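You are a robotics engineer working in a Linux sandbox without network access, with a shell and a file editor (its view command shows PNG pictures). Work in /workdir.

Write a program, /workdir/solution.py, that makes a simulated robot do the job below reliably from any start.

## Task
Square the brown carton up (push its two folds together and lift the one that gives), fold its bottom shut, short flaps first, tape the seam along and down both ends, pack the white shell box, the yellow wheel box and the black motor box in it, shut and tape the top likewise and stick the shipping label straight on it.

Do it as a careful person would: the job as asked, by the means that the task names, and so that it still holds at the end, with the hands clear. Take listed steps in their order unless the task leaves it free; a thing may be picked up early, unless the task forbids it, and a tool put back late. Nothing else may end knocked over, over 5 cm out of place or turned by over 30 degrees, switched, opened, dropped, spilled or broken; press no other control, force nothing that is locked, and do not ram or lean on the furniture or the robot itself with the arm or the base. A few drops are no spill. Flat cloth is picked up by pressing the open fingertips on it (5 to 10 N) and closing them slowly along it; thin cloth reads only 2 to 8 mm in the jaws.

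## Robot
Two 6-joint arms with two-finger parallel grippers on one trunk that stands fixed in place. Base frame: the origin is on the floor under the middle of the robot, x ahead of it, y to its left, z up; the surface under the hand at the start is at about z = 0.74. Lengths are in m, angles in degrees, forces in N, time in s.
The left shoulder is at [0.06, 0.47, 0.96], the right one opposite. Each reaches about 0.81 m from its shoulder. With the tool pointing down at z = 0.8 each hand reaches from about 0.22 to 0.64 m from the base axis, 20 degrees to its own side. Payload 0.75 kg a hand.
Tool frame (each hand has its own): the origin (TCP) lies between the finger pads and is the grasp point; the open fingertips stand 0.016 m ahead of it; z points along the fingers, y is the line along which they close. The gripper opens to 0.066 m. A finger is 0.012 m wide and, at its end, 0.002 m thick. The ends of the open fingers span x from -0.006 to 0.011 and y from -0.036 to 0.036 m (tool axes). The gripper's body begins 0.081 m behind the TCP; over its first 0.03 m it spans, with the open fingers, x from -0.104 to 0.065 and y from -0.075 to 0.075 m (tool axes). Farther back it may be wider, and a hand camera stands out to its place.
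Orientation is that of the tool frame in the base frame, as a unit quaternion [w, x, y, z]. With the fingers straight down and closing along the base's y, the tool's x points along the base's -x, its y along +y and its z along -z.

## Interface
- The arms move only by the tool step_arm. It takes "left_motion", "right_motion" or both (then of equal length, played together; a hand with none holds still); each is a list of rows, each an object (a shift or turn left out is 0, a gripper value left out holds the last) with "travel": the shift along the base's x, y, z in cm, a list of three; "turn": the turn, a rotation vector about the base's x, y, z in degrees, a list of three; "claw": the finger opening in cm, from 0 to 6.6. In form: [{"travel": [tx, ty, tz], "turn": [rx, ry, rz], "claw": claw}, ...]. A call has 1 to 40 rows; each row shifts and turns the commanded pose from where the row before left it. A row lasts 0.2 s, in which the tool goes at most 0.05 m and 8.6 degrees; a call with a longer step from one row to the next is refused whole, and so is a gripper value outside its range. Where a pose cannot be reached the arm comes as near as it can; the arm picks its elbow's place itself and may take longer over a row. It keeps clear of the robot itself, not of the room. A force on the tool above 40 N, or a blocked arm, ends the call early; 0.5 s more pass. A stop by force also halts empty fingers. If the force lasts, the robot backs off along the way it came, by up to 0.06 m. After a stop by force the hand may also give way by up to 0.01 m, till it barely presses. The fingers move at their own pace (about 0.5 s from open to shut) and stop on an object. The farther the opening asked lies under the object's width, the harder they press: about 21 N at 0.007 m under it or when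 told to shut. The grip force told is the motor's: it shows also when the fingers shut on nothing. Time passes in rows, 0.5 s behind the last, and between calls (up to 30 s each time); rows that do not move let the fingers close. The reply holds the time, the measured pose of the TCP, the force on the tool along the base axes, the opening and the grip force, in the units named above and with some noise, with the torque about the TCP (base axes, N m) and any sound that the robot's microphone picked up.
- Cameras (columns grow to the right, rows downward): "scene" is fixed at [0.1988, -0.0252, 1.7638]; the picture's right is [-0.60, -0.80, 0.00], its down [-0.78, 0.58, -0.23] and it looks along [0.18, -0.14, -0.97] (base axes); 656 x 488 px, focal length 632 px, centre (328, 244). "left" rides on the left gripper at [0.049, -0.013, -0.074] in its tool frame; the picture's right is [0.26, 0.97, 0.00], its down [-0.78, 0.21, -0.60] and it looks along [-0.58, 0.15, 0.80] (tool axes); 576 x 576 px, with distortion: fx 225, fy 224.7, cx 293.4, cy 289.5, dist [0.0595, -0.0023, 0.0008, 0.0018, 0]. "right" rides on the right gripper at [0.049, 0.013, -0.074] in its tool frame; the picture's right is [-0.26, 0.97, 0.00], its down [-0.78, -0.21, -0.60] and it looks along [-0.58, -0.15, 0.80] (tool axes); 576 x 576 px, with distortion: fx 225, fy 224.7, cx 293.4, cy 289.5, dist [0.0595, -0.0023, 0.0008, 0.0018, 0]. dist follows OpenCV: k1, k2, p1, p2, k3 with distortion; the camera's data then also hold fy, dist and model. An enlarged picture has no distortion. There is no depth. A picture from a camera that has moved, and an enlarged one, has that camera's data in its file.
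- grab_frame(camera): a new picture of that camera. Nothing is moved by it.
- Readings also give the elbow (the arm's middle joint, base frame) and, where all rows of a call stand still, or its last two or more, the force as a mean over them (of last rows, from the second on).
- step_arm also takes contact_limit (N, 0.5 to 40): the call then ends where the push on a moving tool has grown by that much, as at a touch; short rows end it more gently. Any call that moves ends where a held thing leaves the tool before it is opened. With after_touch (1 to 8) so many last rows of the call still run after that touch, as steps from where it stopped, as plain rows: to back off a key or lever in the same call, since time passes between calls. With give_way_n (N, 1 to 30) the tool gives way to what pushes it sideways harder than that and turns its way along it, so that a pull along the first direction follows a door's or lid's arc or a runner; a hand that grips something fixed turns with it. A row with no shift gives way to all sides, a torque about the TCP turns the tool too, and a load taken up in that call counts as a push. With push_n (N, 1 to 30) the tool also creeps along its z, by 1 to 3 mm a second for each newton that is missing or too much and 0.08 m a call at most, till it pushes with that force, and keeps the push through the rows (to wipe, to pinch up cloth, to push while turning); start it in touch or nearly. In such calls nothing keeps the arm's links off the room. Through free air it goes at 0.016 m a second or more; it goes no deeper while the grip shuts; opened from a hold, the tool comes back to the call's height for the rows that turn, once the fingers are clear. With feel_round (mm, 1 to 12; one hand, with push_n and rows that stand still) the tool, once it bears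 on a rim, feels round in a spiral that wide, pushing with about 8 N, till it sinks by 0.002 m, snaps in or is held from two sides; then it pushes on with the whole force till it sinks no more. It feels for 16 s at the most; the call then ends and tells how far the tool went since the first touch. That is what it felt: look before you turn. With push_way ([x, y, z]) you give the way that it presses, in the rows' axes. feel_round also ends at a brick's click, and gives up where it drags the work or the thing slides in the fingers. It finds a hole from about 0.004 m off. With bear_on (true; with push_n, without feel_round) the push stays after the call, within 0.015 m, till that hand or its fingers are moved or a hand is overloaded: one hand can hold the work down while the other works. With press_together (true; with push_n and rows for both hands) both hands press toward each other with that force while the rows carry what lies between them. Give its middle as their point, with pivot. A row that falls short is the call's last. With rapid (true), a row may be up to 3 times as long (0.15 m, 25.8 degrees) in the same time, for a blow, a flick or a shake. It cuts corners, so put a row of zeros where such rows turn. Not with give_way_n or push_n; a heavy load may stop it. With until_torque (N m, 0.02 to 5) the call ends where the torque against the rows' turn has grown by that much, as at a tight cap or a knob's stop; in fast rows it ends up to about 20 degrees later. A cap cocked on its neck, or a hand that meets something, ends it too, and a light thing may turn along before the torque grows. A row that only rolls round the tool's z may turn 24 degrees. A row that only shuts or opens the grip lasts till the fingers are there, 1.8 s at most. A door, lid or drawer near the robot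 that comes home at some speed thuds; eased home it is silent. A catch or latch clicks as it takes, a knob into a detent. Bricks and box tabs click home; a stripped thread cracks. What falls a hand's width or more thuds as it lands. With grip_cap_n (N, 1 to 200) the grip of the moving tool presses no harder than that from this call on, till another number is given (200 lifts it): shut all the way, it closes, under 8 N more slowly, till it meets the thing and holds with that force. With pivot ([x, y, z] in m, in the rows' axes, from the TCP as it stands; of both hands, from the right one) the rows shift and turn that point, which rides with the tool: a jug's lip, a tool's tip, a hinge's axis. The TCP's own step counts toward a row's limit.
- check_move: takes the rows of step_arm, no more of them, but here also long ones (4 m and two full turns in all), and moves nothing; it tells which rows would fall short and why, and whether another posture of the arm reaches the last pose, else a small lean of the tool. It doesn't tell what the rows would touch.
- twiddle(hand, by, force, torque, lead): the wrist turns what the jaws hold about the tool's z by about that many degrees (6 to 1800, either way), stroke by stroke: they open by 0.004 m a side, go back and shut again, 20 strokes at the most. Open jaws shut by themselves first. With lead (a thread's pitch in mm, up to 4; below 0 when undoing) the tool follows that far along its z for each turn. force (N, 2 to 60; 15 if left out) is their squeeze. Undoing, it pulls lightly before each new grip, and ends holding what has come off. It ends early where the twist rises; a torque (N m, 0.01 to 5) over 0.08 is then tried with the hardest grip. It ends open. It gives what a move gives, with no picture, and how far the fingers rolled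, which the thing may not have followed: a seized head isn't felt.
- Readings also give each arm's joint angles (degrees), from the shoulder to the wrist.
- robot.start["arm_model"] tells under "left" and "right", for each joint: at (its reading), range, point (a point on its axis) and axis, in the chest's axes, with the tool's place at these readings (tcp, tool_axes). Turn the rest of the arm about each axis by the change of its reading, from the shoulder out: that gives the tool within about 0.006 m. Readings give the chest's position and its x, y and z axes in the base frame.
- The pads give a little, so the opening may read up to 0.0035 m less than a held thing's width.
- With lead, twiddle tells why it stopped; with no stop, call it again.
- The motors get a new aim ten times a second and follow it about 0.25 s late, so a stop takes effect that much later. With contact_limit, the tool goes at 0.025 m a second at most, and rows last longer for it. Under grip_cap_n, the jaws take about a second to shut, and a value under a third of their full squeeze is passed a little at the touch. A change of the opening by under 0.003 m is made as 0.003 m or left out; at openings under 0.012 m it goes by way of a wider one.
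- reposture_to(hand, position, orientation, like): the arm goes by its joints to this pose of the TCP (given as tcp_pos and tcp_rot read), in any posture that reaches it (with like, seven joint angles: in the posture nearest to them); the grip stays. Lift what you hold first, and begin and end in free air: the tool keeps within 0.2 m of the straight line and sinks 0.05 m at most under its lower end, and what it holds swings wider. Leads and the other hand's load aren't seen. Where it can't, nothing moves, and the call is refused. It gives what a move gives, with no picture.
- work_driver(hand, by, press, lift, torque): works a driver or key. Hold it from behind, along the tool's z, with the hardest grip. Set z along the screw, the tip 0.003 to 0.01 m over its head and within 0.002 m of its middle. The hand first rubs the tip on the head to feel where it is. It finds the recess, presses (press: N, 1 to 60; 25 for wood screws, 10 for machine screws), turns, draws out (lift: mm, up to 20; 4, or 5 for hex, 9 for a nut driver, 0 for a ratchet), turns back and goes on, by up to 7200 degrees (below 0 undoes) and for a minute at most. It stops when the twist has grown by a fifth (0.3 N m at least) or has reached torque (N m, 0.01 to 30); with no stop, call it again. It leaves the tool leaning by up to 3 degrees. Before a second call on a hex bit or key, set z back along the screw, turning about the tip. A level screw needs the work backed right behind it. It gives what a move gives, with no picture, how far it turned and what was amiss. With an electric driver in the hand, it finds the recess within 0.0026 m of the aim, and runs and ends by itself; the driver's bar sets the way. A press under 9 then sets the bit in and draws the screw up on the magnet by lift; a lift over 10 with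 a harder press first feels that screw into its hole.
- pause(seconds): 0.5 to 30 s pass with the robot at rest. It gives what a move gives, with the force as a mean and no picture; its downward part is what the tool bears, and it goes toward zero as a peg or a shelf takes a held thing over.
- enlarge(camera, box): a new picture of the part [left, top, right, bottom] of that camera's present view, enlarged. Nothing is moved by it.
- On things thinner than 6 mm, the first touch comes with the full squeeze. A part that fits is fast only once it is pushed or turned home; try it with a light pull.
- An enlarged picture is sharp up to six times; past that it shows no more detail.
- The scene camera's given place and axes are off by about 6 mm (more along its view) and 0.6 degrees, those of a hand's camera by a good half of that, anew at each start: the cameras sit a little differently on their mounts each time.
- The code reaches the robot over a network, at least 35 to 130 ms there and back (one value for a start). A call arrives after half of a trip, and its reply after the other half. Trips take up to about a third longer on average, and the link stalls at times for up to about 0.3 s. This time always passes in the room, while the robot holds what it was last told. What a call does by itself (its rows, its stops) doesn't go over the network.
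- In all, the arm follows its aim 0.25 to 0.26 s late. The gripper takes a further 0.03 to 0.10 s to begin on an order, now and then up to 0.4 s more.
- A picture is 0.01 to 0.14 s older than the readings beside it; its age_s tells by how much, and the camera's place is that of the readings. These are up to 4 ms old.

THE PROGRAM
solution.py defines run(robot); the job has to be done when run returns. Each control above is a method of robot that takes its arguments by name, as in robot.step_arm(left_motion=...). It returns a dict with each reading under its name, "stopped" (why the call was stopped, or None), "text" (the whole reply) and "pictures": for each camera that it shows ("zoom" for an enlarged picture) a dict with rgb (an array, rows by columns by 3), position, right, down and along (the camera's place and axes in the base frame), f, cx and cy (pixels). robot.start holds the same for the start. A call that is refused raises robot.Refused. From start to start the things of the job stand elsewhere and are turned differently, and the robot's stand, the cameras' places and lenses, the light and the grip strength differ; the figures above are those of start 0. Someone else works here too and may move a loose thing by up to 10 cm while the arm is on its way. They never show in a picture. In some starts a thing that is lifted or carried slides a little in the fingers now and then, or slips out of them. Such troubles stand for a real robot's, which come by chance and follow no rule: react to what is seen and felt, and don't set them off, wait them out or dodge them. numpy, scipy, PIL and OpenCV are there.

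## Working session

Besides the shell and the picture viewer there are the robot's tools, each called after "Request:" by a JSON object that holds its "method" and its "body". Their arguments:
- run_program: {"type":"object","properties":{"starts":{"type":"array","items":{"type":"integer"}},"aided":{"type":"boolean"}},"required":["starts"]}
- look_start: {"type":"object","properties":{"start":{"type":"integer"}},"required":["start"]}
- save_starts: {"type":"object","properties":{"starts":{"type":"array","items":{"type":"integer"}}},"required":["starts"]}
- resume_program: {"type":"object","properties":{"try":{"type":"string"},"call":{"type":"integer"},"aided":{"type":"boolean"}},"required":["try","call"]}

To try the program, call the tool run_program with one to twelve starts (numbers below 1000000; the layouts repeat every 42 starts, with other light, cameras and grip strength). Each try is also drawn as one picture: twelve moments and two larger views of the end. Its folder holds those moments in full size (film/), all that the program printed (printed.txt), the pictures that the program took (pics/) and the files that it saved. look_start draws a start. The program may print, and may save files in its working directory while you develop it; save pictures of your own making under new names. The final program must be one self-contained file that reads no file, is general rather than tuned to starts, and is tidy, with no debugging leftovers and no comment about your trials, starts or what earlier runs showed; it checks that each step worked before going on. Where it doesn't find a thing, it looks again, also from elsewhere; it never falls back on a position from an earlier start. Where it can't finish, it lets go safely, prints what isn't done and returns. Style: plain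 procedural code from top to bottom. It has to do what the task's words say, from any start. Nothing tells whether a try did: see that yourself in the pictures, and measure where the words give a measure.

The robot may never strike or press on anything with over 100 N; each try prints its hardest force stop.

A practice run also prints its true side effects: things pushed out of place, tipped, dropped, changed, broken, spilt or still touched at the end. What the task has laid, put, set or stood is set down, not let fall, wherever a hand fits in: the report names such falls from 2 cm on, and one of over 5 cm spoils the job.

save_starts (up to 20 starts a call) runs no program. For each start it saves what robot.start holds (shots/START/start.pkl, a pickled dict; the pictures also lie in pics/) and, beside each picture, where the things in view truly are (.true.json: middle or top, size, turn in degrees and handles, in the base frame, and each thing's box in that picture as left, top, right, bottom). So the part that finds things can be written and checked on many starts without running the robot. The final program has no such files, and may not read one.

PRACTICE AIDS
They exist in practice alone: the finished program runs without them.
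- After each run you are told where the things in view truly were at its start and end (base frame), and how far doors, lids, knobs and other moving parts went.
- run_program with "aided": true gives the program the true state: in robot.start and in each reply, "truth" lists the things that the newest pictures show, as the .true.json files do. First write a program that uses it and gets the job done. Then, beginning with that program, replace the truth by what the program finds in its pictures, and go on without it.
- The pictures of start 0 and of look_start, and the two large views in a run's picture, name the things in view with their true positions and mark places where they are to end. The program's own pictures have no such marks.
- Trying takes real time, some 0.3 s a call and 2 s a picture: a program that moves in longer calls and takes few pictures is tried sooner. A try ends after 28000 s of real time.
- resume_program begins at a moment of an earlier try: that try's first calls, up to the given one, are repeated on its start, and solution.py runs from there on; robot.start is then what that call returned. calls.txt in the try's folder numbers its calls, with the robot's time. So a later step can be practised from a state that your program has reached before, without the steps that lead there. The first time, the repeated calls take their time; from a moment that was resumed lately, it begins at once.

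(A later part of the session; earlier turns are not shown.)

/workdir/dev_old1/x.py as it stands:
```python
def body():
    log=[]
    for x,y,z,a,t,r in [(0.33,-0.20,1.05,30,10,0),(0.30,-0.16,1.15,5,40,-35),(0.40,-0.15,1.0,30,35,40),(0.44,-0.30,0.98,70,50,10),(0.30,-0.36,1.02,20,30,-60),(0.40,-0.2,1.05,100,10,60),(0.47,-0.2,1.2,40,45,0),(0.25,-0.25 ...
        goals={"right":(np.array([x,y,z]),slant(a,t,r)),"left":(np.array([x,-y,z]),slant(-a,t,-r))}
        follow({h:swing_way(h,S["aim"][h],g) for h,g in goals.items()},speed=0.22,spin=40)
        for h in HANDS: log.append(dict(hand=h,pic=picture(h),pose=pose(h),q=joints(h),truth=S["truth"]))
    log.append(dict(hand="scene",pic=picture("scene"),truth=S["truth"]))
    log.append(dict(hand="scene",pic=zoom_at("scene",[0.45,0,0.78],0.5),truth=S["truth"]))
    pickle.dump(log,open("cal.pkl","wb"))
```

```bash
cd /workdir && ls dev runs | head -150 && cat dev/tape.py && cat dev/x.py
```

```text
dev:
boxes.py
cal.py
calt.py
close.py
core.py
dbg.py
dry.py
flat.py
geo.py
gundbg.py
ident.py
ik.py
kin.py
logs.py
mk.sh
out
plan.py
sheet.py
stubs.py
t.py
tape.py
tools.py
v.sh
x.py
x_tape.py

runs:
004_start0
005_start0
006_start0
007_start0
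008_start0
009_start0
010_start0
011_start20
012_start20
013_start31
014_start31
015_start31
016_start31
017_start31
018_start31
019_start31
020_start31
021_start31
022_start31
023_start31
024_start31
025_start31
026_start31
027_start31
028_start31
029_start31
030_start31
031_start31
032_start16
032_start31
032_start5
033_start31
034_start31
035_start31
036_start31
037_start31
038_start31
039_start31
040_start31
041_start31
042_start31
043_start31
044_start31
045_start31
046_start31
047_start31
048_start31
049_start31
050_start31
051_start12
051_start2
051_start20
051_start31
051_start7
052_start2
052_start20
052_start31
053_start31
054_start31
055_start31
056_start31
057_start31
058_start31
059_start31
060_start31
061_start31
062_start2
062_start31
063_start2
064_start2
065_start2
066_start2
067_start2
068_start2
069_start2
070_start2
071_start2
072_start2
073_start2
074_start2


ROLLER = np.array([0.2354, -0.033, 0.0])  # from the handle's middle, in the gun's axes: along, left and up as it lies
GUN_WEIGHT = 4.5 * UP, np.array([0.115, 0.015, 0.0])


def gun_hold(handle, along):
    """Where the right hand grips the lying gun, turned a little where its wrist would be at its end."""
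    p = level(handle + 0.048 * along, TABLE + 0.023)
    toward = max(bearing(along), bearing(p - SHOULDER["right"]) + 11.5)
    return p, slant(toward + 180, 0)


def gun_arc(p, R, angles):
    """Poses in which the handle is raised while the head stays on the table."""
    return [(p + 0.195 * (sin(angle) * UP + (1 - cos(angle)) * R[:, 0]), R) for angle in angles]


def gun_turning(p, R):
    return level(p + 0.06 * R[:, 0], 1.08)


def take_gun(handle, along):
    """Lifts the gun with a light grip, so that it swings down in the jaws till its butt bears on the hand."""
    p, R = gun_hold(handle, along)
    reach("right", p + 0.05 * UP, R)
    go("right", p, speed=0.08)
    if abs(grip("right", 0.0, grip_cap_n=12) - 0.0235) > 0.005:
        grip("right", 0.05, grip_cap_n=200)
        shift("right", 0.1 * UP)
        return False
    way = gun_arc(p, R, (15, 30, 42, 50, 60))
    follow({"right": way + [lifted(way[-1], 0.04 * UP)]}, speed=0.08)
    if grip("right", 0.0, grip_cap_n=200) < 0.018:
        return False
    go("right", gun_turning(p, R))
    swing({"right": (gun_turning(p, R), rot(UP, 180) @ R)})
    return True


def return_gun(handle, along):
    p, R = gun_hold(handle, along)
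    way = gun_arc(p + 0.002 * UP, R, (60, 50, 42, 30, 15, 0))
    untrim("right")
    swing({"right": (gun_turning(p, R), rot(UP, 180) @ R)})
    swing({"right": (gun_turning(p, R), R)})
    follow({"right": [lifted(way[0], 0.04 * UP), way[0], way[1]]}, speed=0.1)
    grip("right", 0.0, grip_cap_n=12)
    follow({"right": way[2:]}, speed=0.06)
    grip("right", 0.045, grip_cap_n=200)
    shift("right", 0.1 * UP)


def roller_place(rim, seam):
    """Where the gun's roller is: along the seam, beside it and above it."""
    p, R = pose("right")
    handle, axes = S["gun"]
    return (p + R @ (handle + axes @ ROLLER) - rim) @ np.column_stack([seam, across(seam), UP])


def rolling(rim, seam, x, height, pitch, push=(0, 0), aside=0.0):
    """The pose to aim at, so that the roller stands at a place and pushes along the seam and upward."""
    handle, axes = S["gun"]
    side, roller = across(seam), handle + axes @ ROLLER
    head = -sin(pitch) * seam - cos(pitch) * UP
    R = np.column_stack([head, np.cross(head, side), -side]) @ axes.T
    return exerting("right", rim + x * seam + aside * side + height * UP - R @ roller, R,
                    (GUN_WEIGHT[0], handle + axes @ GUN_WEIGHT[1]), (push[0] * seam + push[1] * UP, roller))


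def lay_tape(rim, seam):
    """Rolls a strip up the far wall, along the seam and down the near wall, while the left hand holds the flaps."""
    side = across(seam)

    def roll(*stages):
        stopped = follow({"right": [rolling(rim, seam, *stage) for stage in stages]}, speed=0.06)
        gl("%.0f,%.0f" % (1000 * stages[-1][0], 1000 * stages[-1][1]))
        return stopped

    def flattest(x, height, *pitches):
        return next((pitch for pitch in pitches if ease("right", *rolling(rim, seam, x, height, pitch)) > 0.5), pitches[-1])

    def steer():
        see_gun()
        S["trim"]["right"] = S["trim"]["right"] - 0.7 * side * roller_place(rim, seam)[1]

    swing({"right": rolling(rim, seam, 0.17, 0.0, 20, aside=-0.05)})
    see_gun()
    untrim("right")
    far, near = flattest(0.14, -0.02, 42, 38, 34, 30), flattest(-0.135, -0.02, -62, -58, -54, -50)
    go("right", *rolling(rim, seam, 0.142, -0.05, far))
    steer()
    roll((0.128, -0.05, far), (0.125, -0.05, far, (-3, 0)), (0.125, -0.05, far, (-6, 0)))
    roll((0.125, 0, far, (-6, 0)))
    roll((0.123, 0.012, far, (-5, 0)), (0.115, 0.02, far - 4, (-3, 0)), (0.106, 0.022, 25), (0.104, 0.018, 10), (0.102, 0.014, 0, (0, -12)))
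    for x in (0.09, 0.07, 0.045):
        steer()
        roll((x, 0.014, -10, (0, -12)))
    untrim("left")
    follow({"left": [lifted(S["aim"]["left"], 0.025 * UP), lifted(S["aim"]["left"], 0.04 * UP + 0.07 * side + 0.02 * seam)]})
    for x, pitch in ((0.01, -12), (-0.03, -12), (-0.07, -12), (-0.097, -25)):
        steer()
        roll((x, 0.014, pitch, (0, -12)))
    R = slant(bearing(seam) - 50, 58)
    tip = rim + 0.015 * seam + 0.054 * side + 0.002 * UP
    follow({"left": [(*pushing("left", tip + 0.03 * UP + 0.04 * side, R, 0 * UP), 0.004),
                     pushing("left", tip + 0.02 * UP, R, 0 * UP), pushing("left", tip, R, 0 * UP), pushing("left", tip, R, -13 * UP)]})
    steer()
    roll((-0.106, 0.014, -32, (0, -8)), (-0.114, 0.013, -35, (0, -7)))
    for x, height in ((-0.121, 0.008), (-0.124, 0.002), (-0.126, -0.004), (-0.128, -0.01)):
        steer()
        if roller_place(rim, seam)[2] < -0.002:
            break
        roll((x, height, -40, (0, -4)))
    roll((-0.125, -0.006, near, (1.5, 0)))
    S["trim"]["right"] = S["trim"]["right"] - 0.8 * UP * (roller_place(rim, seam)[2] + 0.004)
    roll((-0.125, -0.006, near, (4, 0)), (-0.125, -0.008, near, (6, 0)))
    for height in (-0.025, -0.05):
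        S["trim"]["right"] = S["trim"]["right"] - 0.7 * side * (roller_place(rim, seam)[1] - 0.003)
        roll((-0.125, height, near, (6, 0)))
    mark("down")
    see_gun()
    untrim("right")
    roll((-0.14, -0.055, near + 7), (-0.16, -0.05, -30), (-0.18, -0.03, -20))
    roll((-0.18, 0.07, -20))
    roll((-0.1, 0.1, 0, (0, 0), -0.12))
    untrim("left")
    follow({"left": [pushing("left", tip + 0.06 * UP + 0.03 * side, R, 0 * UP)]})
RESUME=98
def closing(z):
    rim,X=find_carton(z)
    crease_short_flaps(rim,X); rim,X=find_carton(z); mark("creased")
    print(catch_short_flaps(rim,X)); find_carton(z)
    for h in ("right","left"):
        draw_out(h,rim,X); rim,X=find_carton(z); print(fold_long_flap(h,rim,X))
    untrim("right"); shift("right",0.07*UP-0.04*across(X)); mark("shut")
def taping(z):
    rim,X=find_carton(z); S["frame"]=rim,X
    g=S["things"]["gun"]["centre"]; u=heading(7); h=g-0.094*u-0.018*across(u)
    p,R=gun_hold(h,u); travel({"right":(p+0.12*UP,R,0.05)},1.05); h,u=find_gun(); S["gun_home"]=h,u
    print(take_gun(h,u)); see_gun(); mark("gun")
    lay_tape(rim,X); mark("taped"); find_carton(z)
    return_gun(h,u); print(h,find_gun()); mark("returned")
    swing({"left":(rim-0.2*X+0.04*across(X)+0.04*UP,slant(bearing(X)-15,50),0.066),"right":(rim+0.14*X-0.13*across(X)+0.05*UP,slant(bearing(X)+130,45),0.066)}); picture("left"); picture("right"); zoom_at("scene",rim,0.35)
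def body():
    f,a,th=find_lying(); print(stand_up(f,a,th)); go("right",[0.33,-0.38,1.1]); mark("standing")
    closing(0.917); taping(0.917)
```

```bash
cd /workdir && cat dev/core.py && cat dev/gundbg.py dev/dbg.py dev/stubs.py dev/mk.sh
```

```text
import math
import numpy as np
import cv2
from scipy.spatial.transform import Rotation

HANDS = ("left", "right")
UP = np.array([0.0, 0.0, 1.0])
S = {}  # the robot, its last readings and the poses that it was last told


def unit(v):
    v = np.asarray(v, float)
    return v / np.linalg.norm(v)


def rot(axis, degrees):
    return Rotation.from_rotvec(unit(axis) * math.radians(degrees)).as_matrix()


def rotvec(R):
    return np.degrees(Rotation.from_matrix(R).as_rotvec())


def from_rotvec(v):
    return Rotation.from_rotvec(np.radians(v)).as_matrix()


def tool_axes(z, y):
    """Tool orientation with the fingers along z, closing along y as nearly as may be."""
    z = unit(z)
    y = unit(np.asarray(y, float) - z * np.dot(y, z))
    return np.column_stack([np.cross(y, z), y, z])


def heading(degrees):
    return np.array([math.cos(math.radians(degrees)), math.sin(math.radians(degrees)), 0.0])


def bearing(v):
    return math.degrees(math.atan2(v[1], v[0]))


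def slant(toward, tilt, roll=0.0):
    """Tool orientation that points down, tilted toward a bearing; unrolled, the fingers close level."""
    return rot(UP, toward) @ rot([0, 1, 0], 180 - tilt) @ rot(UP, roll)


DOWN = tool_axes([0, 0, -1], [0, 1, 0])


def note(reply):
    if "left_tcp_pos" in reply:
        S["last"] = reply
    if "truth" in reply:
        S["truth"] = reply["truth"]
    return reply


def read_pose(hand):
    w, x, y, z = S["last"][hand + "_tcp_rot"]
    return np.array(S["last"][hand + "_tcp_pos"]), Rotation.from_quat([x, y, z, w]).as_matrix()


def pose(hand):
    """The true pose of a tool: the reading, corrected for the errors of the joints' zeros."""
    (p, R), (q, Q) = arm_pose(hand, joints(hand)), arm_pose(hand, joints(hand) + S["errors"][hand][6:])
    position, axes = read_pose(hand)
    return q + Q @ R.T @ (position - p), Q @ R.T @ axes


def force(hand):
    return np.array(S["last"][hand + "_ft_force"])


def opening(hand):
    return S["last"][hand + "_opening"]


def joints(hand):
    return np.delete(S["last"][hand + "_joint angles"], 2)


def begin(robot):
    S.clear()
    S["robot"] = robot
    note(robot.start)
    S["errors"] = {"left": np.zeros(12), "right": np.zeros(12), "scene": np.zeros(6)}
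    S["aim"] = {h: pose(h) for h in HANDS}
    S["told"] = {h: read_pose(h) for h in HANDS}
    S["rub"] = {h: np.zeros(6) for h in HANDS}
    S["trim"] = {h: np.zeros(3) for h in HANDS}
    S["bent"] = {h: None for h in HANDS}


def between(start, end, share):
    return start[0] + (end[0] - start[0]) * share, from_rotvec(rotvec(end[1] @ start[1].T) * share) @ start[1]


def flipped(hand):
    """Whether the wrist is bent upward."""
    return joints(hand)[4] < 0


def command_for(hand, p, R, flip=None):
    """The pose to ask for, so that the arm gets to the wanted one in spite of its friction and sag."""
    p = p + S["trim"][hand]
    q = solve_arm(hand, p, R, flipped(hand) if flip is None else flip)
    if q is None:
        return p, R
    if S["bent"][hand] is not None:
        step = (q - S["bent"][hand] + 180) % 360 - 180
        S["rub"][hand] = np.clip(S["rub"][hand] + step / 0.1, -1, 1)
    S["bent"][hand] = q
    upper, fore = math.cos(math.radians(90 - UPPER_BEND - q[1])), math.cos(math.radians(90 - q[1] - q[2]))
    ahead = R[:, 2] @ heading(q[0] if hand == "right" else -q[0])
    sag = np.array([0, 1.2 * upper + 0.85 * fore + 0.2 * ahead, 0.35 * fore, 0, 0.1 * ahead, 0])
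    return arm_pose(hand, q - S["errors"][hand][6:] + FRICTION * S["rub"][hand] - sag)


def follow(ways, speed=0.16, spin=36.0, claw=None, **options):
    """Leads the hands through lists of poses (with an opening, if it is to change); tells why it ended early."""
    hands = list(ways)
    told = {h: [S["told"][h]] for h in hands}
    widths = {h: {0: claw[h]} if h in (claw or {}) else {} for h in hands}
    at = {h: S["aim"][h] for h in hands}
    for places in zip(*ways.values()):
        ends = {h: (np.asarray(place[0], float), place[1]) for h, place in zip(hands, places)}
        widths = {h: {**widths[h], len(told[h]) - 1: place[2]} if len(place) > 2 else widths[h]
                  for h, place in zip(hands, places)}
        n = max(steps(at[h], ends[h], 0.2 * speed, 0.2 * spin) for h in hands)
        for i in range(1, n + 1):
            goal = {h: command_for(h, *between(at[h], ends[h], i / n)) for h in hands}
            parts = max(steps(told[h][-1], goal[h], 0.049, 8.5) for h in hands)
            for h in hands:
                told[h] += [between(told[h][-1], goal[h], j / parts) for j in range(1, parts + 1)]
        at = ends
    rows = {h: [{"travel": [float(v) for v in (q - p) * 100], "turn": [float(v) for v in rotvec(Q @ R.T)]}
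                for (p, R), (q, Q) in zip(told[h], told[h][1:])] for h in hands}
    for h in hands:
        for k, width in widths[h].items():
            rows[h][k]["claw"] = float(width) * 100
    for first in range(0, len(rows[hands[0]]), 40):
        reply = note(S["robot"].step_arm(**{h + "_motion": rows[h][first:first + 40] for h in hands}, **options))
        if reply["stopped"] or "out of reach" in reply["text"]:
            for h in HANDS if reply["stopped"] else hands:
                S["aim"][h], S["told"][h] = pose(h), read_pose(h)
                S["trim"][h] = np.zeros(3)
            return reply["stopped"] or "out of reach"
    for h in hands:
        S["aim"][h], S["told"][h] = at[h], told[h][-1]
    return None


def steps(start, end, length, angle):
    return max(1, math.ceil(np.linalg.norm(end[0] - start[0]) / length - 1e-6),
               math.ceil(np.linalg.norm(rotvec(end[1] @ start[1].T)) / angle - 1e-6))


def go(hand, p=None, R=None, claw=None, **options):
    p = S["aim"][hand][0] if p is None else p
    R = S["aim"][hand][1] if R is None else R
    return follow({hand: [(p, R)]}, claw=None if claw is None else {hand: claw}, **options)


def shift(hand, by, **options):
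    return go(hand, S["aim"][hand][0] + np.asarray(by, float), **options)


def grip(hand, width, **options):
    note(S["robot"].step_arm(**{hand + "_motion": [{"claw": width * 100}, {}, {}, {}]}, **options))
    return opening(hand)


def raw_view(camera, box=None):
    """A new picture, or an enlarged part of one, with the camera's place as it is told."""
    if box is None:
        pic = note(S["robot"].grab_frame(camera=camera))["pictures"][camera]
    else:
        pic = note(S["robot"].enlarge(camera=camera, box=[int(v) for v in box]))["pictures"]["zoom"]
    pic = {key: np.array(value) if isinstance(value, list) else value for key, value in pic.items()}
    return {"camera": camera, "pic": pic, "joints": None if camera == "scene" else joints(camera)}


def corrected(view):
    position, turn = camera_error(view, S["errors"])
    return {**view["pic"], "position": position, **{k: turn @ view["pic"][k] for k in ("right", "down", "along")}}


def picture(camera, box=None):
    return corrected(raw_view(camera, box))


def project(pic, points):
    d = np.asarray(points, float) - pic["position"]
    depth = np.maximum(d @ pic["along"], 1e-3)
    x, y = d @ pic["right"] / depth, d @ pic["down"] / depth
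    if "dist" in pic:
        k1, k2, p1, p2, k3 = pic["dist"]
        r2 = np.minimum(x * x + y * y, 8.0)
        s = 1 + r2 * (k1 + r2 * (k2 + r2 * k3))
        x, y = (x * s + 2 * p1 * x * y + p2 * (r2 + 2 * x * x), y * s + p1 * (r2 + 2 * y * y) + 2 * p2 * x * y)
    return np.stack([pic["cx"] + pic["f"] * x, pic["cy"] + pic.get("fy", pic["f"]) * y], -1)


def rays(pic, pixels):
    pixels = np.asarray(pixels, float)
    u = (pixels[..., 0] - pic["cx"]) / pic["f"]
    v = (pixels[..., 1] - pic["cy"]) / pic.get("fy", pic["f"])
    x, y = u, v
    if "dist" in pic:
        k1, k2, p1, p2, k3 = pic["dist"]
        for _ in range(12):
            r2 = x * x + y * y
            s = 1 + r2 * (k1 + r2 * (k2 + r2 * k3))
            x, y = ((u - 2 * p1 * x * y - p2 * (r2 + 2 * x * x)) / s, (v - p1 * (r2 + 2 * y * y) - 2 * p2 * x * y) / s)
    return x[..., None] * pic["right"] + y[..., None] * pic["down"] + pic["along"]


def on_level(pic, pixels, z):
    d = rays(pic, pixels)
    return pic["position"] + d * ((z - pic["position"][2]) / d[..., 2])[..., None]


def miss(hand):
    """How far the hand stands from where it is wanted."""
    return pose(hand)[0] - S["aim"][hand][0]


def settle(*hands, tolerance=0.0015, tries=2):
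    """In free air: trims the commands till the hands really stand where they are wanted."""
    for _ in range(tries):
        off = [h for h in hands if np.linalg.norm(miss(h)) > tolerance]
        for h in off:
            S["trim"][h] = np.clip(S["trim"][h] - 0.9 * miss(h), -0.025, 0.025)
        if not off or follow({h: [S["aim"][h]] for h in off}):
            return


def reach(hand, p, R=None, **options):
    stopped = go(hand, p, R, **options)
    if not stopped:
        settle(hand)
    return stopped


def claws(**widths):
    rows = {h + "_motion": [{"claw": w * 100}, {}, {}] for h, w in widths.items()}
    note(S["robot"].step_arm(**rows))


def swing_way(hand, start, end, parts=8):
    """A straight way between two poses on which the wrist turns the way round that its joints allow."""
    q0, q1 = solve_arm(hand, *start, flipped(hand)), solve_arm(hand, *end, flipped(hand))
    if q0 is None or q1 is None:
        return [between(start, end, (i + 1) / parts) for i in range(parts)]
    shares = np.arange(1, parts + 1) / parts
    return [(start[0] + (end[0] - start[0]) * s, arm_pose(hand, q0 + (q1 - q0) * s)[1]) for s in shares]


def swing(goals, **options):
    """Takes the hands through free air to these poses."""
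    claw = {h: goal[2] for h, goal in goals.items() if len(goal) > 2}
    stopped = follow({h: swing_way(h, S["aim"][h], goal[:2]) for h, goal in goals.items()}, claw=claw, **options)
    if not stopped:
        settle(*goals)
    return stopped


def lead(ways, gain=0.8, **options):
    """Like follow, against a load: after each pose the commands are trimmed by what the hands fell short."""
    for places in zip(*ways.values()):
        stopped = follow({h: [place] for h, place in zip(ways, places)}, **options)
        if stopped:
            return stopped
        for h in ways:
            S["trim"][h] = np.clip(S["trim"][h] - gain * miss(h), -0.035, 0.035)
    return None


def untrim(*hands):
    for h in hands:
        S["trim"][h] = np.zeros(3)


def reposture(hand, p, R, flip=False):
    """Moves an arm by its joints, also to the other side of the wrist's dead centre."""
    untrim(hand)
    told = command_for(hand, np.asarray(p, float), R, flip)
    x, y, z, w = Rotation.from_matrix(told[1]).as_quat()
    like = np.insert(solve_arm(hand, *told, flip), 2, 0.0)
    reply = note(S["robot"].reposture_to(hand=hand, position=[float(v) for v in told[0]],
                                         orientation=[float(v) for v in (w, x, y, z)], like=[float(v) for v in like]))
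    S["aim"][hand], S["told"][hand] = (np.asarray(p, float), R), told
    return reply["stopped"]


def pause(seconds):
    note(S["robot"].pause(seconds=seconds))
def find_gun():
    t=look_for("red tape gun",("right","scene"))
    t=t or T("red tape gun"); return np.array(t["handles"][0]),heading(t["yaw"])
def gun_truth():
    """handle and axes u, v, w in the tool's frame from the truth (assumes v along the closing direction)"""
    t=T("red tape gun"); p,R=pose("right")
    c=np.array(t["centre"]); h=np.array(t["handles"][0])
    d=unit(c-h); w=unit(np.cross(d,-R[:,1]))
    u=rot(w,-10.7)@d; v=np.cross(w,u)
    return R.T@(h-p), R.T@np.column_stack([u,v,w])
def gun_listed(cams=("right","scene","left")):
    for cam in cams:
        raw_view(cam)
        if any(t["name"]=="red tape gun" for t in S["truth"]): return True
def see_gun():
    S["tag"]="gun"
    if gun_listed(): S["gun"]=gun_truth()
    else: print("gun not seen")
    S["tag"]=None
def gl(tag):
    if not any(t["name"]=="red tape gun" for t in S["truth"]): print(tag,"gun not listed"); return
    rim,X=S["frame"]; p,R=pose("right"); h,G=gun_truth(); u=G[:,0]; L=np.column_stack([X,across(X),UP]); c=T("brown carton")
    print("%-8s"%tag,"roll",((p+R@(h+G@ROLLER)-rim)@L*1000).round().astype(int),"est",(roller_place(rim,X)*1000).round().astype(int),"pry %.1f piv %.1f"%(math.degrees(math.asin(u[1])),math.degrees(math.asin(u[2]))),
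      "F",(force("right")@L).round().astype(int),"ease %.1f"%ease("right",p,R))

np.set_printoptions(precision=3, suppress=True, linewidth=200)
CAM_IN_TOOL = {"left": (np.array([0.049, -0.013, -0.074]), np.array([[0.26, 0.97, 0], [-0.78, 0.21, -0.6], [-0.58, 0.15, 0.8]])),
               "right": (np.array([0.049, 0.013, -0.074]), np.array([[-0.26, 0.97, 0], [-0.78, -0.21, -0.6], [-0.58, -0.15, 0.8]]))}


def dbg_cam(camera):
    if camera == "scene":
        if "scene_cam" not in S:
            pics = S["robot"].start.get("pictures", {})
            S["scene_cam"] = pics["scene"] if "scene" in pics else picture("scene")
        return S["scene_cam"], (656, 488)
    p, R = pose(camera)
    c, A = CAM_IN_TOOL[camera]
    return dict(position=p + R @ c, right=R @ A[0], down=R @ A[1], along=R @ A[2], f=225., cx=293., cy=289., dist=[.0595, -.0023, 0, 0, 0]), (576, 576)


def zoom_at(camera, point, size):
    pic, (w, h) = dbg_cam(camera)
    c = project(pic, point)
    half = size / 2 * pic["f"] / np.dot(np.asarray(point) - pic["position"], pic["along"])
    hx, hy = min(half * w / h, w / 2), min(half, h / 2)
    c = np.clip(c, [hx, hy], [w - hx, h - hy])
    box = [int(c[0] - hx), int(c[1] - hy), int(c[0] + hx), int(c[1] + hy)]
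    return note(S["robot"].enlarge(camera=camera, box=box))["pictures"]["zoom"]


SHIFT=np.array([-0.005,0,0])
def T(name):
    for t in S.get("truth", []):
        if t["name"] == name:
            t=dict(t)
            for k in ("centre","handles","pivot"):
                if k in t: t[k]=np.array(t[k])+SHIFT
            S.setdefault("seen", {})[name] = t
            return t
    return S.get("seen", {}).get(name)


def show(tag="", hands=HANDS):
    out = "%-14s t=%.1f" % (tag, S["last"]["t"])
    for h in hands:
        p, R = pose(h)
        a, A = S["aim"][h]
        out += " | %s p=%s e=%s r=%s F=%s o=%.4f" % (h[0], p, np.round((p - a) * 1000).astype(int), np.round(rotvec(R @ A.T), 1), np.round(force(h), 1), opening(h))
    print(out, S["last"]["stopped"] or "")


def carton_state(tag=""):
    out = []
    for t in S.get("truth", []):
        n = t["name"]
        if n == "brown carton":
            out.insert(0, "c=%s yaw=%s tilt=%s" % (t["centre"], t["yaw"], t["tilt"]))
        elif n.startswith("brown carton") and "now" in t:
            w = n.split()[2:]
            out.append("%s=%.1f" % ("".join(x[0] for x in w[:2]) if w[1] != "wall" else w[0][0] + "W", t["now"]))
    print("   ", tag, " ".join(out[:1] + sorted(out[1:])))


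def sd(x): return math.sin(math.radians(x))
def cd(x): return math.cos(math.radians(x))
def P(name): return np.array(T("brown carton " + name)["centre"])
def A_(name):
    t = T("brown carton " + name)
    return t["now"] if t else None


import pickle, glob, copy, os, sys
LOG = []


class Counted:
    def __init__(self, robot):
        self._r = robot
        self.start = robot.start
        self.Refused = robot.Refused
        self.n = 0

    def snap(self):
        if "last" in S and "aim" in S:
            keep = {k: v for k, v in S.items() if k not in ("robot", "last", "truth", "scene_cam")}
            LOG.append((self.n, S["last"]["t"], np.r_[S["last"]["left_tcp_pos"], S["last"]["right_tcp_pos"]], pickle.dumps(keep)))

    def __getattr__(self, name):
        f = getattr(self._r, name)
        def call(**kw):
            self.snap()
            r = f(**kw)
            self.n += 1
            text = r.get("text", "") if isinstance(r, dict) else str(r)
            open("texts.txt", "a").write("--- %d %s\n%s\n" % (self.n, name, text))
            if name not in ("grab_frame", "enlarge", "check_move"):
                odd = [l for l in text.splitlines() if not l.startswith(("t:", "left_", "right_", "chest", "truth", "stops so", "left joints", "right joints"))]
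                if odd:
                    print("  !! call", self.n, " / ".join(odd)[:220])
            return r
        return call


def mark(name):
    print("## MARK", name, "call", S["robot"].n, "t=%.1f" % S["last"]["t"])


def run(robot):
    r = Counted(robot)
    begin(r)
    t = robot.start["t"]
    if t > 0.5:
        here = np.r_[robot.start["left_tcp_pos"], robot.start["right_tcp_pos"]]
        best = None
        for f in glob.glob("/workdir/runs/*/aims.pkl"):
            for n, tt, pp, keep in pickle.load(open(f, "rb")):
                d = abs(tt - t) + 100 * np.linalg.norm(pp - here)
                if best is None or d < best[0] - 1e-9 or (d < best[0] + 1e-9 and f == best[3]):
                    best = (d, n, keep, f)
        if best and best[0] < 1.0:
            old = pickle.loads(best[2])
            if "told" not in old:
                old["told"] = old.pop("aim")
            S.update(old)
            if "errors" not in old:
                S["errors"]=pickle.load(open("/workdir/dev/out/cal31.pkl","rb"))[1]
                for h in HANDS:
                    q=solve_arm(h,*S["aim"][h],flipped(h)); S["aim"][h]=arm_pose(h,q+S["errors"][h][6:])
                    if S["bent"][h] is not None: S["bent"][h]=S["bent"][h]+S["errors"][h][6:]
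            r.n = globals().get("RESUME", best[1])
            print("restored", best[3][14:17], "call", best[1])
        else:
            print("no saved aim")
    try:
        body()
    finally:
        r.snap()
        pickle.dump(LOG, open("aims.pkl", "wb")); pickle.dump(VIEWS, open("views.pkl", "wb"))
        print("## END call", r.n)


def tube():
    """Standing carton from the truth: middle of the footprint, long-wall direction a, b, wall angle."""
    c = T("brown carton")
    a = rot(UP, c["yaw"])[:, 0]
    b = np.cross(UP, a)
    th = 90.0
    for t in S["truth"]:
        if t["name"].endswith(" wall") and "now" in t:
            th = 180 - t["now"] if "back" in t["name"] else t["now"]
    m = np.array(c["centre"]) + 0.0018 * b + 0.075 * (a * cd(th) + b * sd(th))
    m[2] = 0.0
    return m, a, b, th


def st(t,hands=HANDS):
    print("%-9s"%t," ".join("%s e=%s F=%s"%(h[0],(miss(h)*1000).round().astype(int),force(h).round().astype(int)) for h in hands),end="")
    c=T("brown carton")
    if c is None: print(); return
    out=["c=%.3f,%.3f,%.3f y=%.0f t=%.0f"%(*c["centre"],c["yaw"],c["tilt"])]
    for n in FLAPS_SHOWN:
        f=T("brown carton "+n)
        if f and "now" in f and any(t["name"]==f["name"] for t in S["truth"]): out.append("%s=%.0f"%("".join(w[0] for w in n.split()[:2]),f["now"]))
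    print(" |"," ".join(out))
FLAPS_SHOWN=["left wall","left bottom flap","right bottom flap","front bottom flap","back bottom flap"]

def see(name):
    for cam in ("scene","right","left",None):
        if any(t["name"]==name for t in S.get("truth",[])): return True
        if cam: raw_view(cam)
    return False

VIEWS=[]
_raw_view=raw_view
def raw_view(camera,box=None):
    v=_raw_view(camera,box)
    pic=dict(v["pic"]); pic["rgb"]=cv2.imencode(".png",pic["rgb"])[1]
    VIEWS.append(dict(call=S["robot"].n,tag=S.get("tag"),view={**v,"pic":pic},truth=copy.deepcopy(S.get("truth")),errors=S["errors"],last={k:x for k,x in S["last"].items() if k not in ("pictures","truth","text")}))
    return v

TRUE_NAMES={"white":"white shell box","yellow":"yellow wheel box","black":"black motor box","feeder":"label feeder","gun":"red tape gun"}
def look_for(name,cams=("scene","right","left")):
    for cam in cams:
        raw_view(cam)
        if any(t["name"]==name for t in S["truth"]): return T(name)
    return None
def find_box(name,hand):
    t=look_for(TRUE_NAMES[name],(hand,"scene"))
    if t is None: return None
    yaw=t["yaw"]; old=S["things"].get(name)
    if old is not None and cd(yaw-old["yaw"])<0: yaw+=180
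    S["things"][name]={"centre":np.array(t["centre"]),"yaw":yaw,"size":BOX_SIZES[name]}
    return S["things"][name]
def dev_calibrate():
    key="%.4f_%.4f_%.4f"%tuple(S["robot"].start["left_tcp_pos"]); f="/workdir/dev/out/calcache/%s.pkl"%key
    if os.path.exists(f): S["errors"]=pickle.load(open(f,"rb"))["errors"]; print("cached cal",key)
    else:
        views,doubt=calibrate(); raw_view("scene"); pickle.dump(dict(errors=S["errors"],views=views,doubt=doubt,truth=S["truth"]),open("cal_%s.pkl"%key,"wb"))
    for h in HANDS: S["aim"][h]=pose(h); S["bent"][h]=None
    rest(*HANDS)
    for h in HANDS: reposture(h,*REST[h])
def dev_survey():
    S["things"]={}
    for cam in ("scene","left","right"):
        raw_view(cam)
        for k,n in TRUE_NAMES.items():
            if any(t["name"]==n for t in S["truth"]):
                t=T(n); size=BOX_SIZES.get(k,{"feeder":np.array([0.12,0.17,0.08]),"gun":np.array([0.32,0.13,0.06])}.get(k))
                S["things"][k]={"centre":np.array(t["centre"]),"yaw":t["yaw"],"size":size}
    print("survey",list(S["things"]))
def find_flat():
    for cam in ("scene","right","left"):
        raw_view(cam); names=[t["name"] for t in S["truth"]]
        if "brown carton" in names:
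            t=T("brown carton"); a=heading(t["yaw"]); return level(np.array(t["centre"])+0.075*a,TABLE),a
        if all("brown carton back "+n in names for n in ("wall","top flap","bottom flap")):
            a=-across(unit(level(P("back top flap")-P("back bottom flap"),0))); return level(P("back wall")-0.075*a,TABLE),a
def theta():
    raw_view("scene")
    for t in S["truth"]:
        if t["name"].endswith(" wall") and "now" in t and "front" not in t["name"]: return 180-t["now"] if "back" in t["name"] else t["now"]
def parts():
    got={}
    for cam in ("scene","right","left"):
        raw_view(cam)
        for t in S["truth"]:
            if t["name"].startswith("brown carton"): got[t["name"][13:]]=T(t["name"])
        if "back wall" in got and ("left wall" in got or "right wall" in got) or "" in got and cam!="x": break
    return got
def find_lying():
    g=parts(); th=180-g["back wall"]["now"]
    a=-across(unit(level(np.array(g["back top flap"]["centre"])-g["back bottom flap"]["centre"],0)))
    return level(g["back wall"]["centre"]-(0.11+0.15*cos(th))*a-0.002*a,TABLE),a,th
def find_carton(z):
    """rim middle and seam from the flaps' hinges"""
    for cams in (("scene",),("right","left")):
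        H={}
        for cam in cams:
            raw_view(cam)
            for t in S["truth"]:
                w=t["name"].split()
                if t["name"].endswith("flap") and abs(t["pivot"][2]-z)<0.03: H[w[2]]=T(t["name"])
        if len(H)>=2 or H and cams!=("scene",): break
    ms=[];Xs=[]
    for k,t in H.items():
        ax=unit(level(t["axis"],0)); X=ax if k in ("front","back") else across(ax); X=X*np.sign(X@heading(SEAM)); Xs.append((k,X))
    X=unit(sum(x for k,x in Xs if k in ("front","back"))) if any(k in ("front","back") for k,x in Xs) else Xs[0][1]
    for k,t in H.items():
        ax=unit(level(t["axis"],0)); n=across(ax); n=n*np.sign(n@(np.array(t['centre'])-level(S.get('guess',SPOT),z)))
        c=np.array(t["centre"]); pv=np.array(t["pivot"]); ms.append(pv+ax*((c-pv)@ax)-n*(0.0768 if k in ("front","back") else 0.1118))
    m=np.mean(ms,0)
    print("   carton %.3f %.3f z=%.3f brg %.1f"%(m[0],m[1],m[2],bearing(X))," ".join("%s=%.0f"%(k[0],t["now"]) for k,t in sorted(H.items())),"th",[t["now"] for t in S["truth"] if t["name"].endswith("left wall") or t["name"].endswith("right wall")],"spread %.4f"%np.ptp(ms,axis=0).max())
    S['guess']=m; return level(m,z),X
#!/bin/bash
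# usage: mk.sh parts...   -> solution.py
cd /workdir; out=solution.py; : > $out
for p in "$@"; do cat dev/$p.py >> $out; echo >> $out; done
python3 -c "import ast;ast.parse(open('/workdir/solution.py').read())"
```

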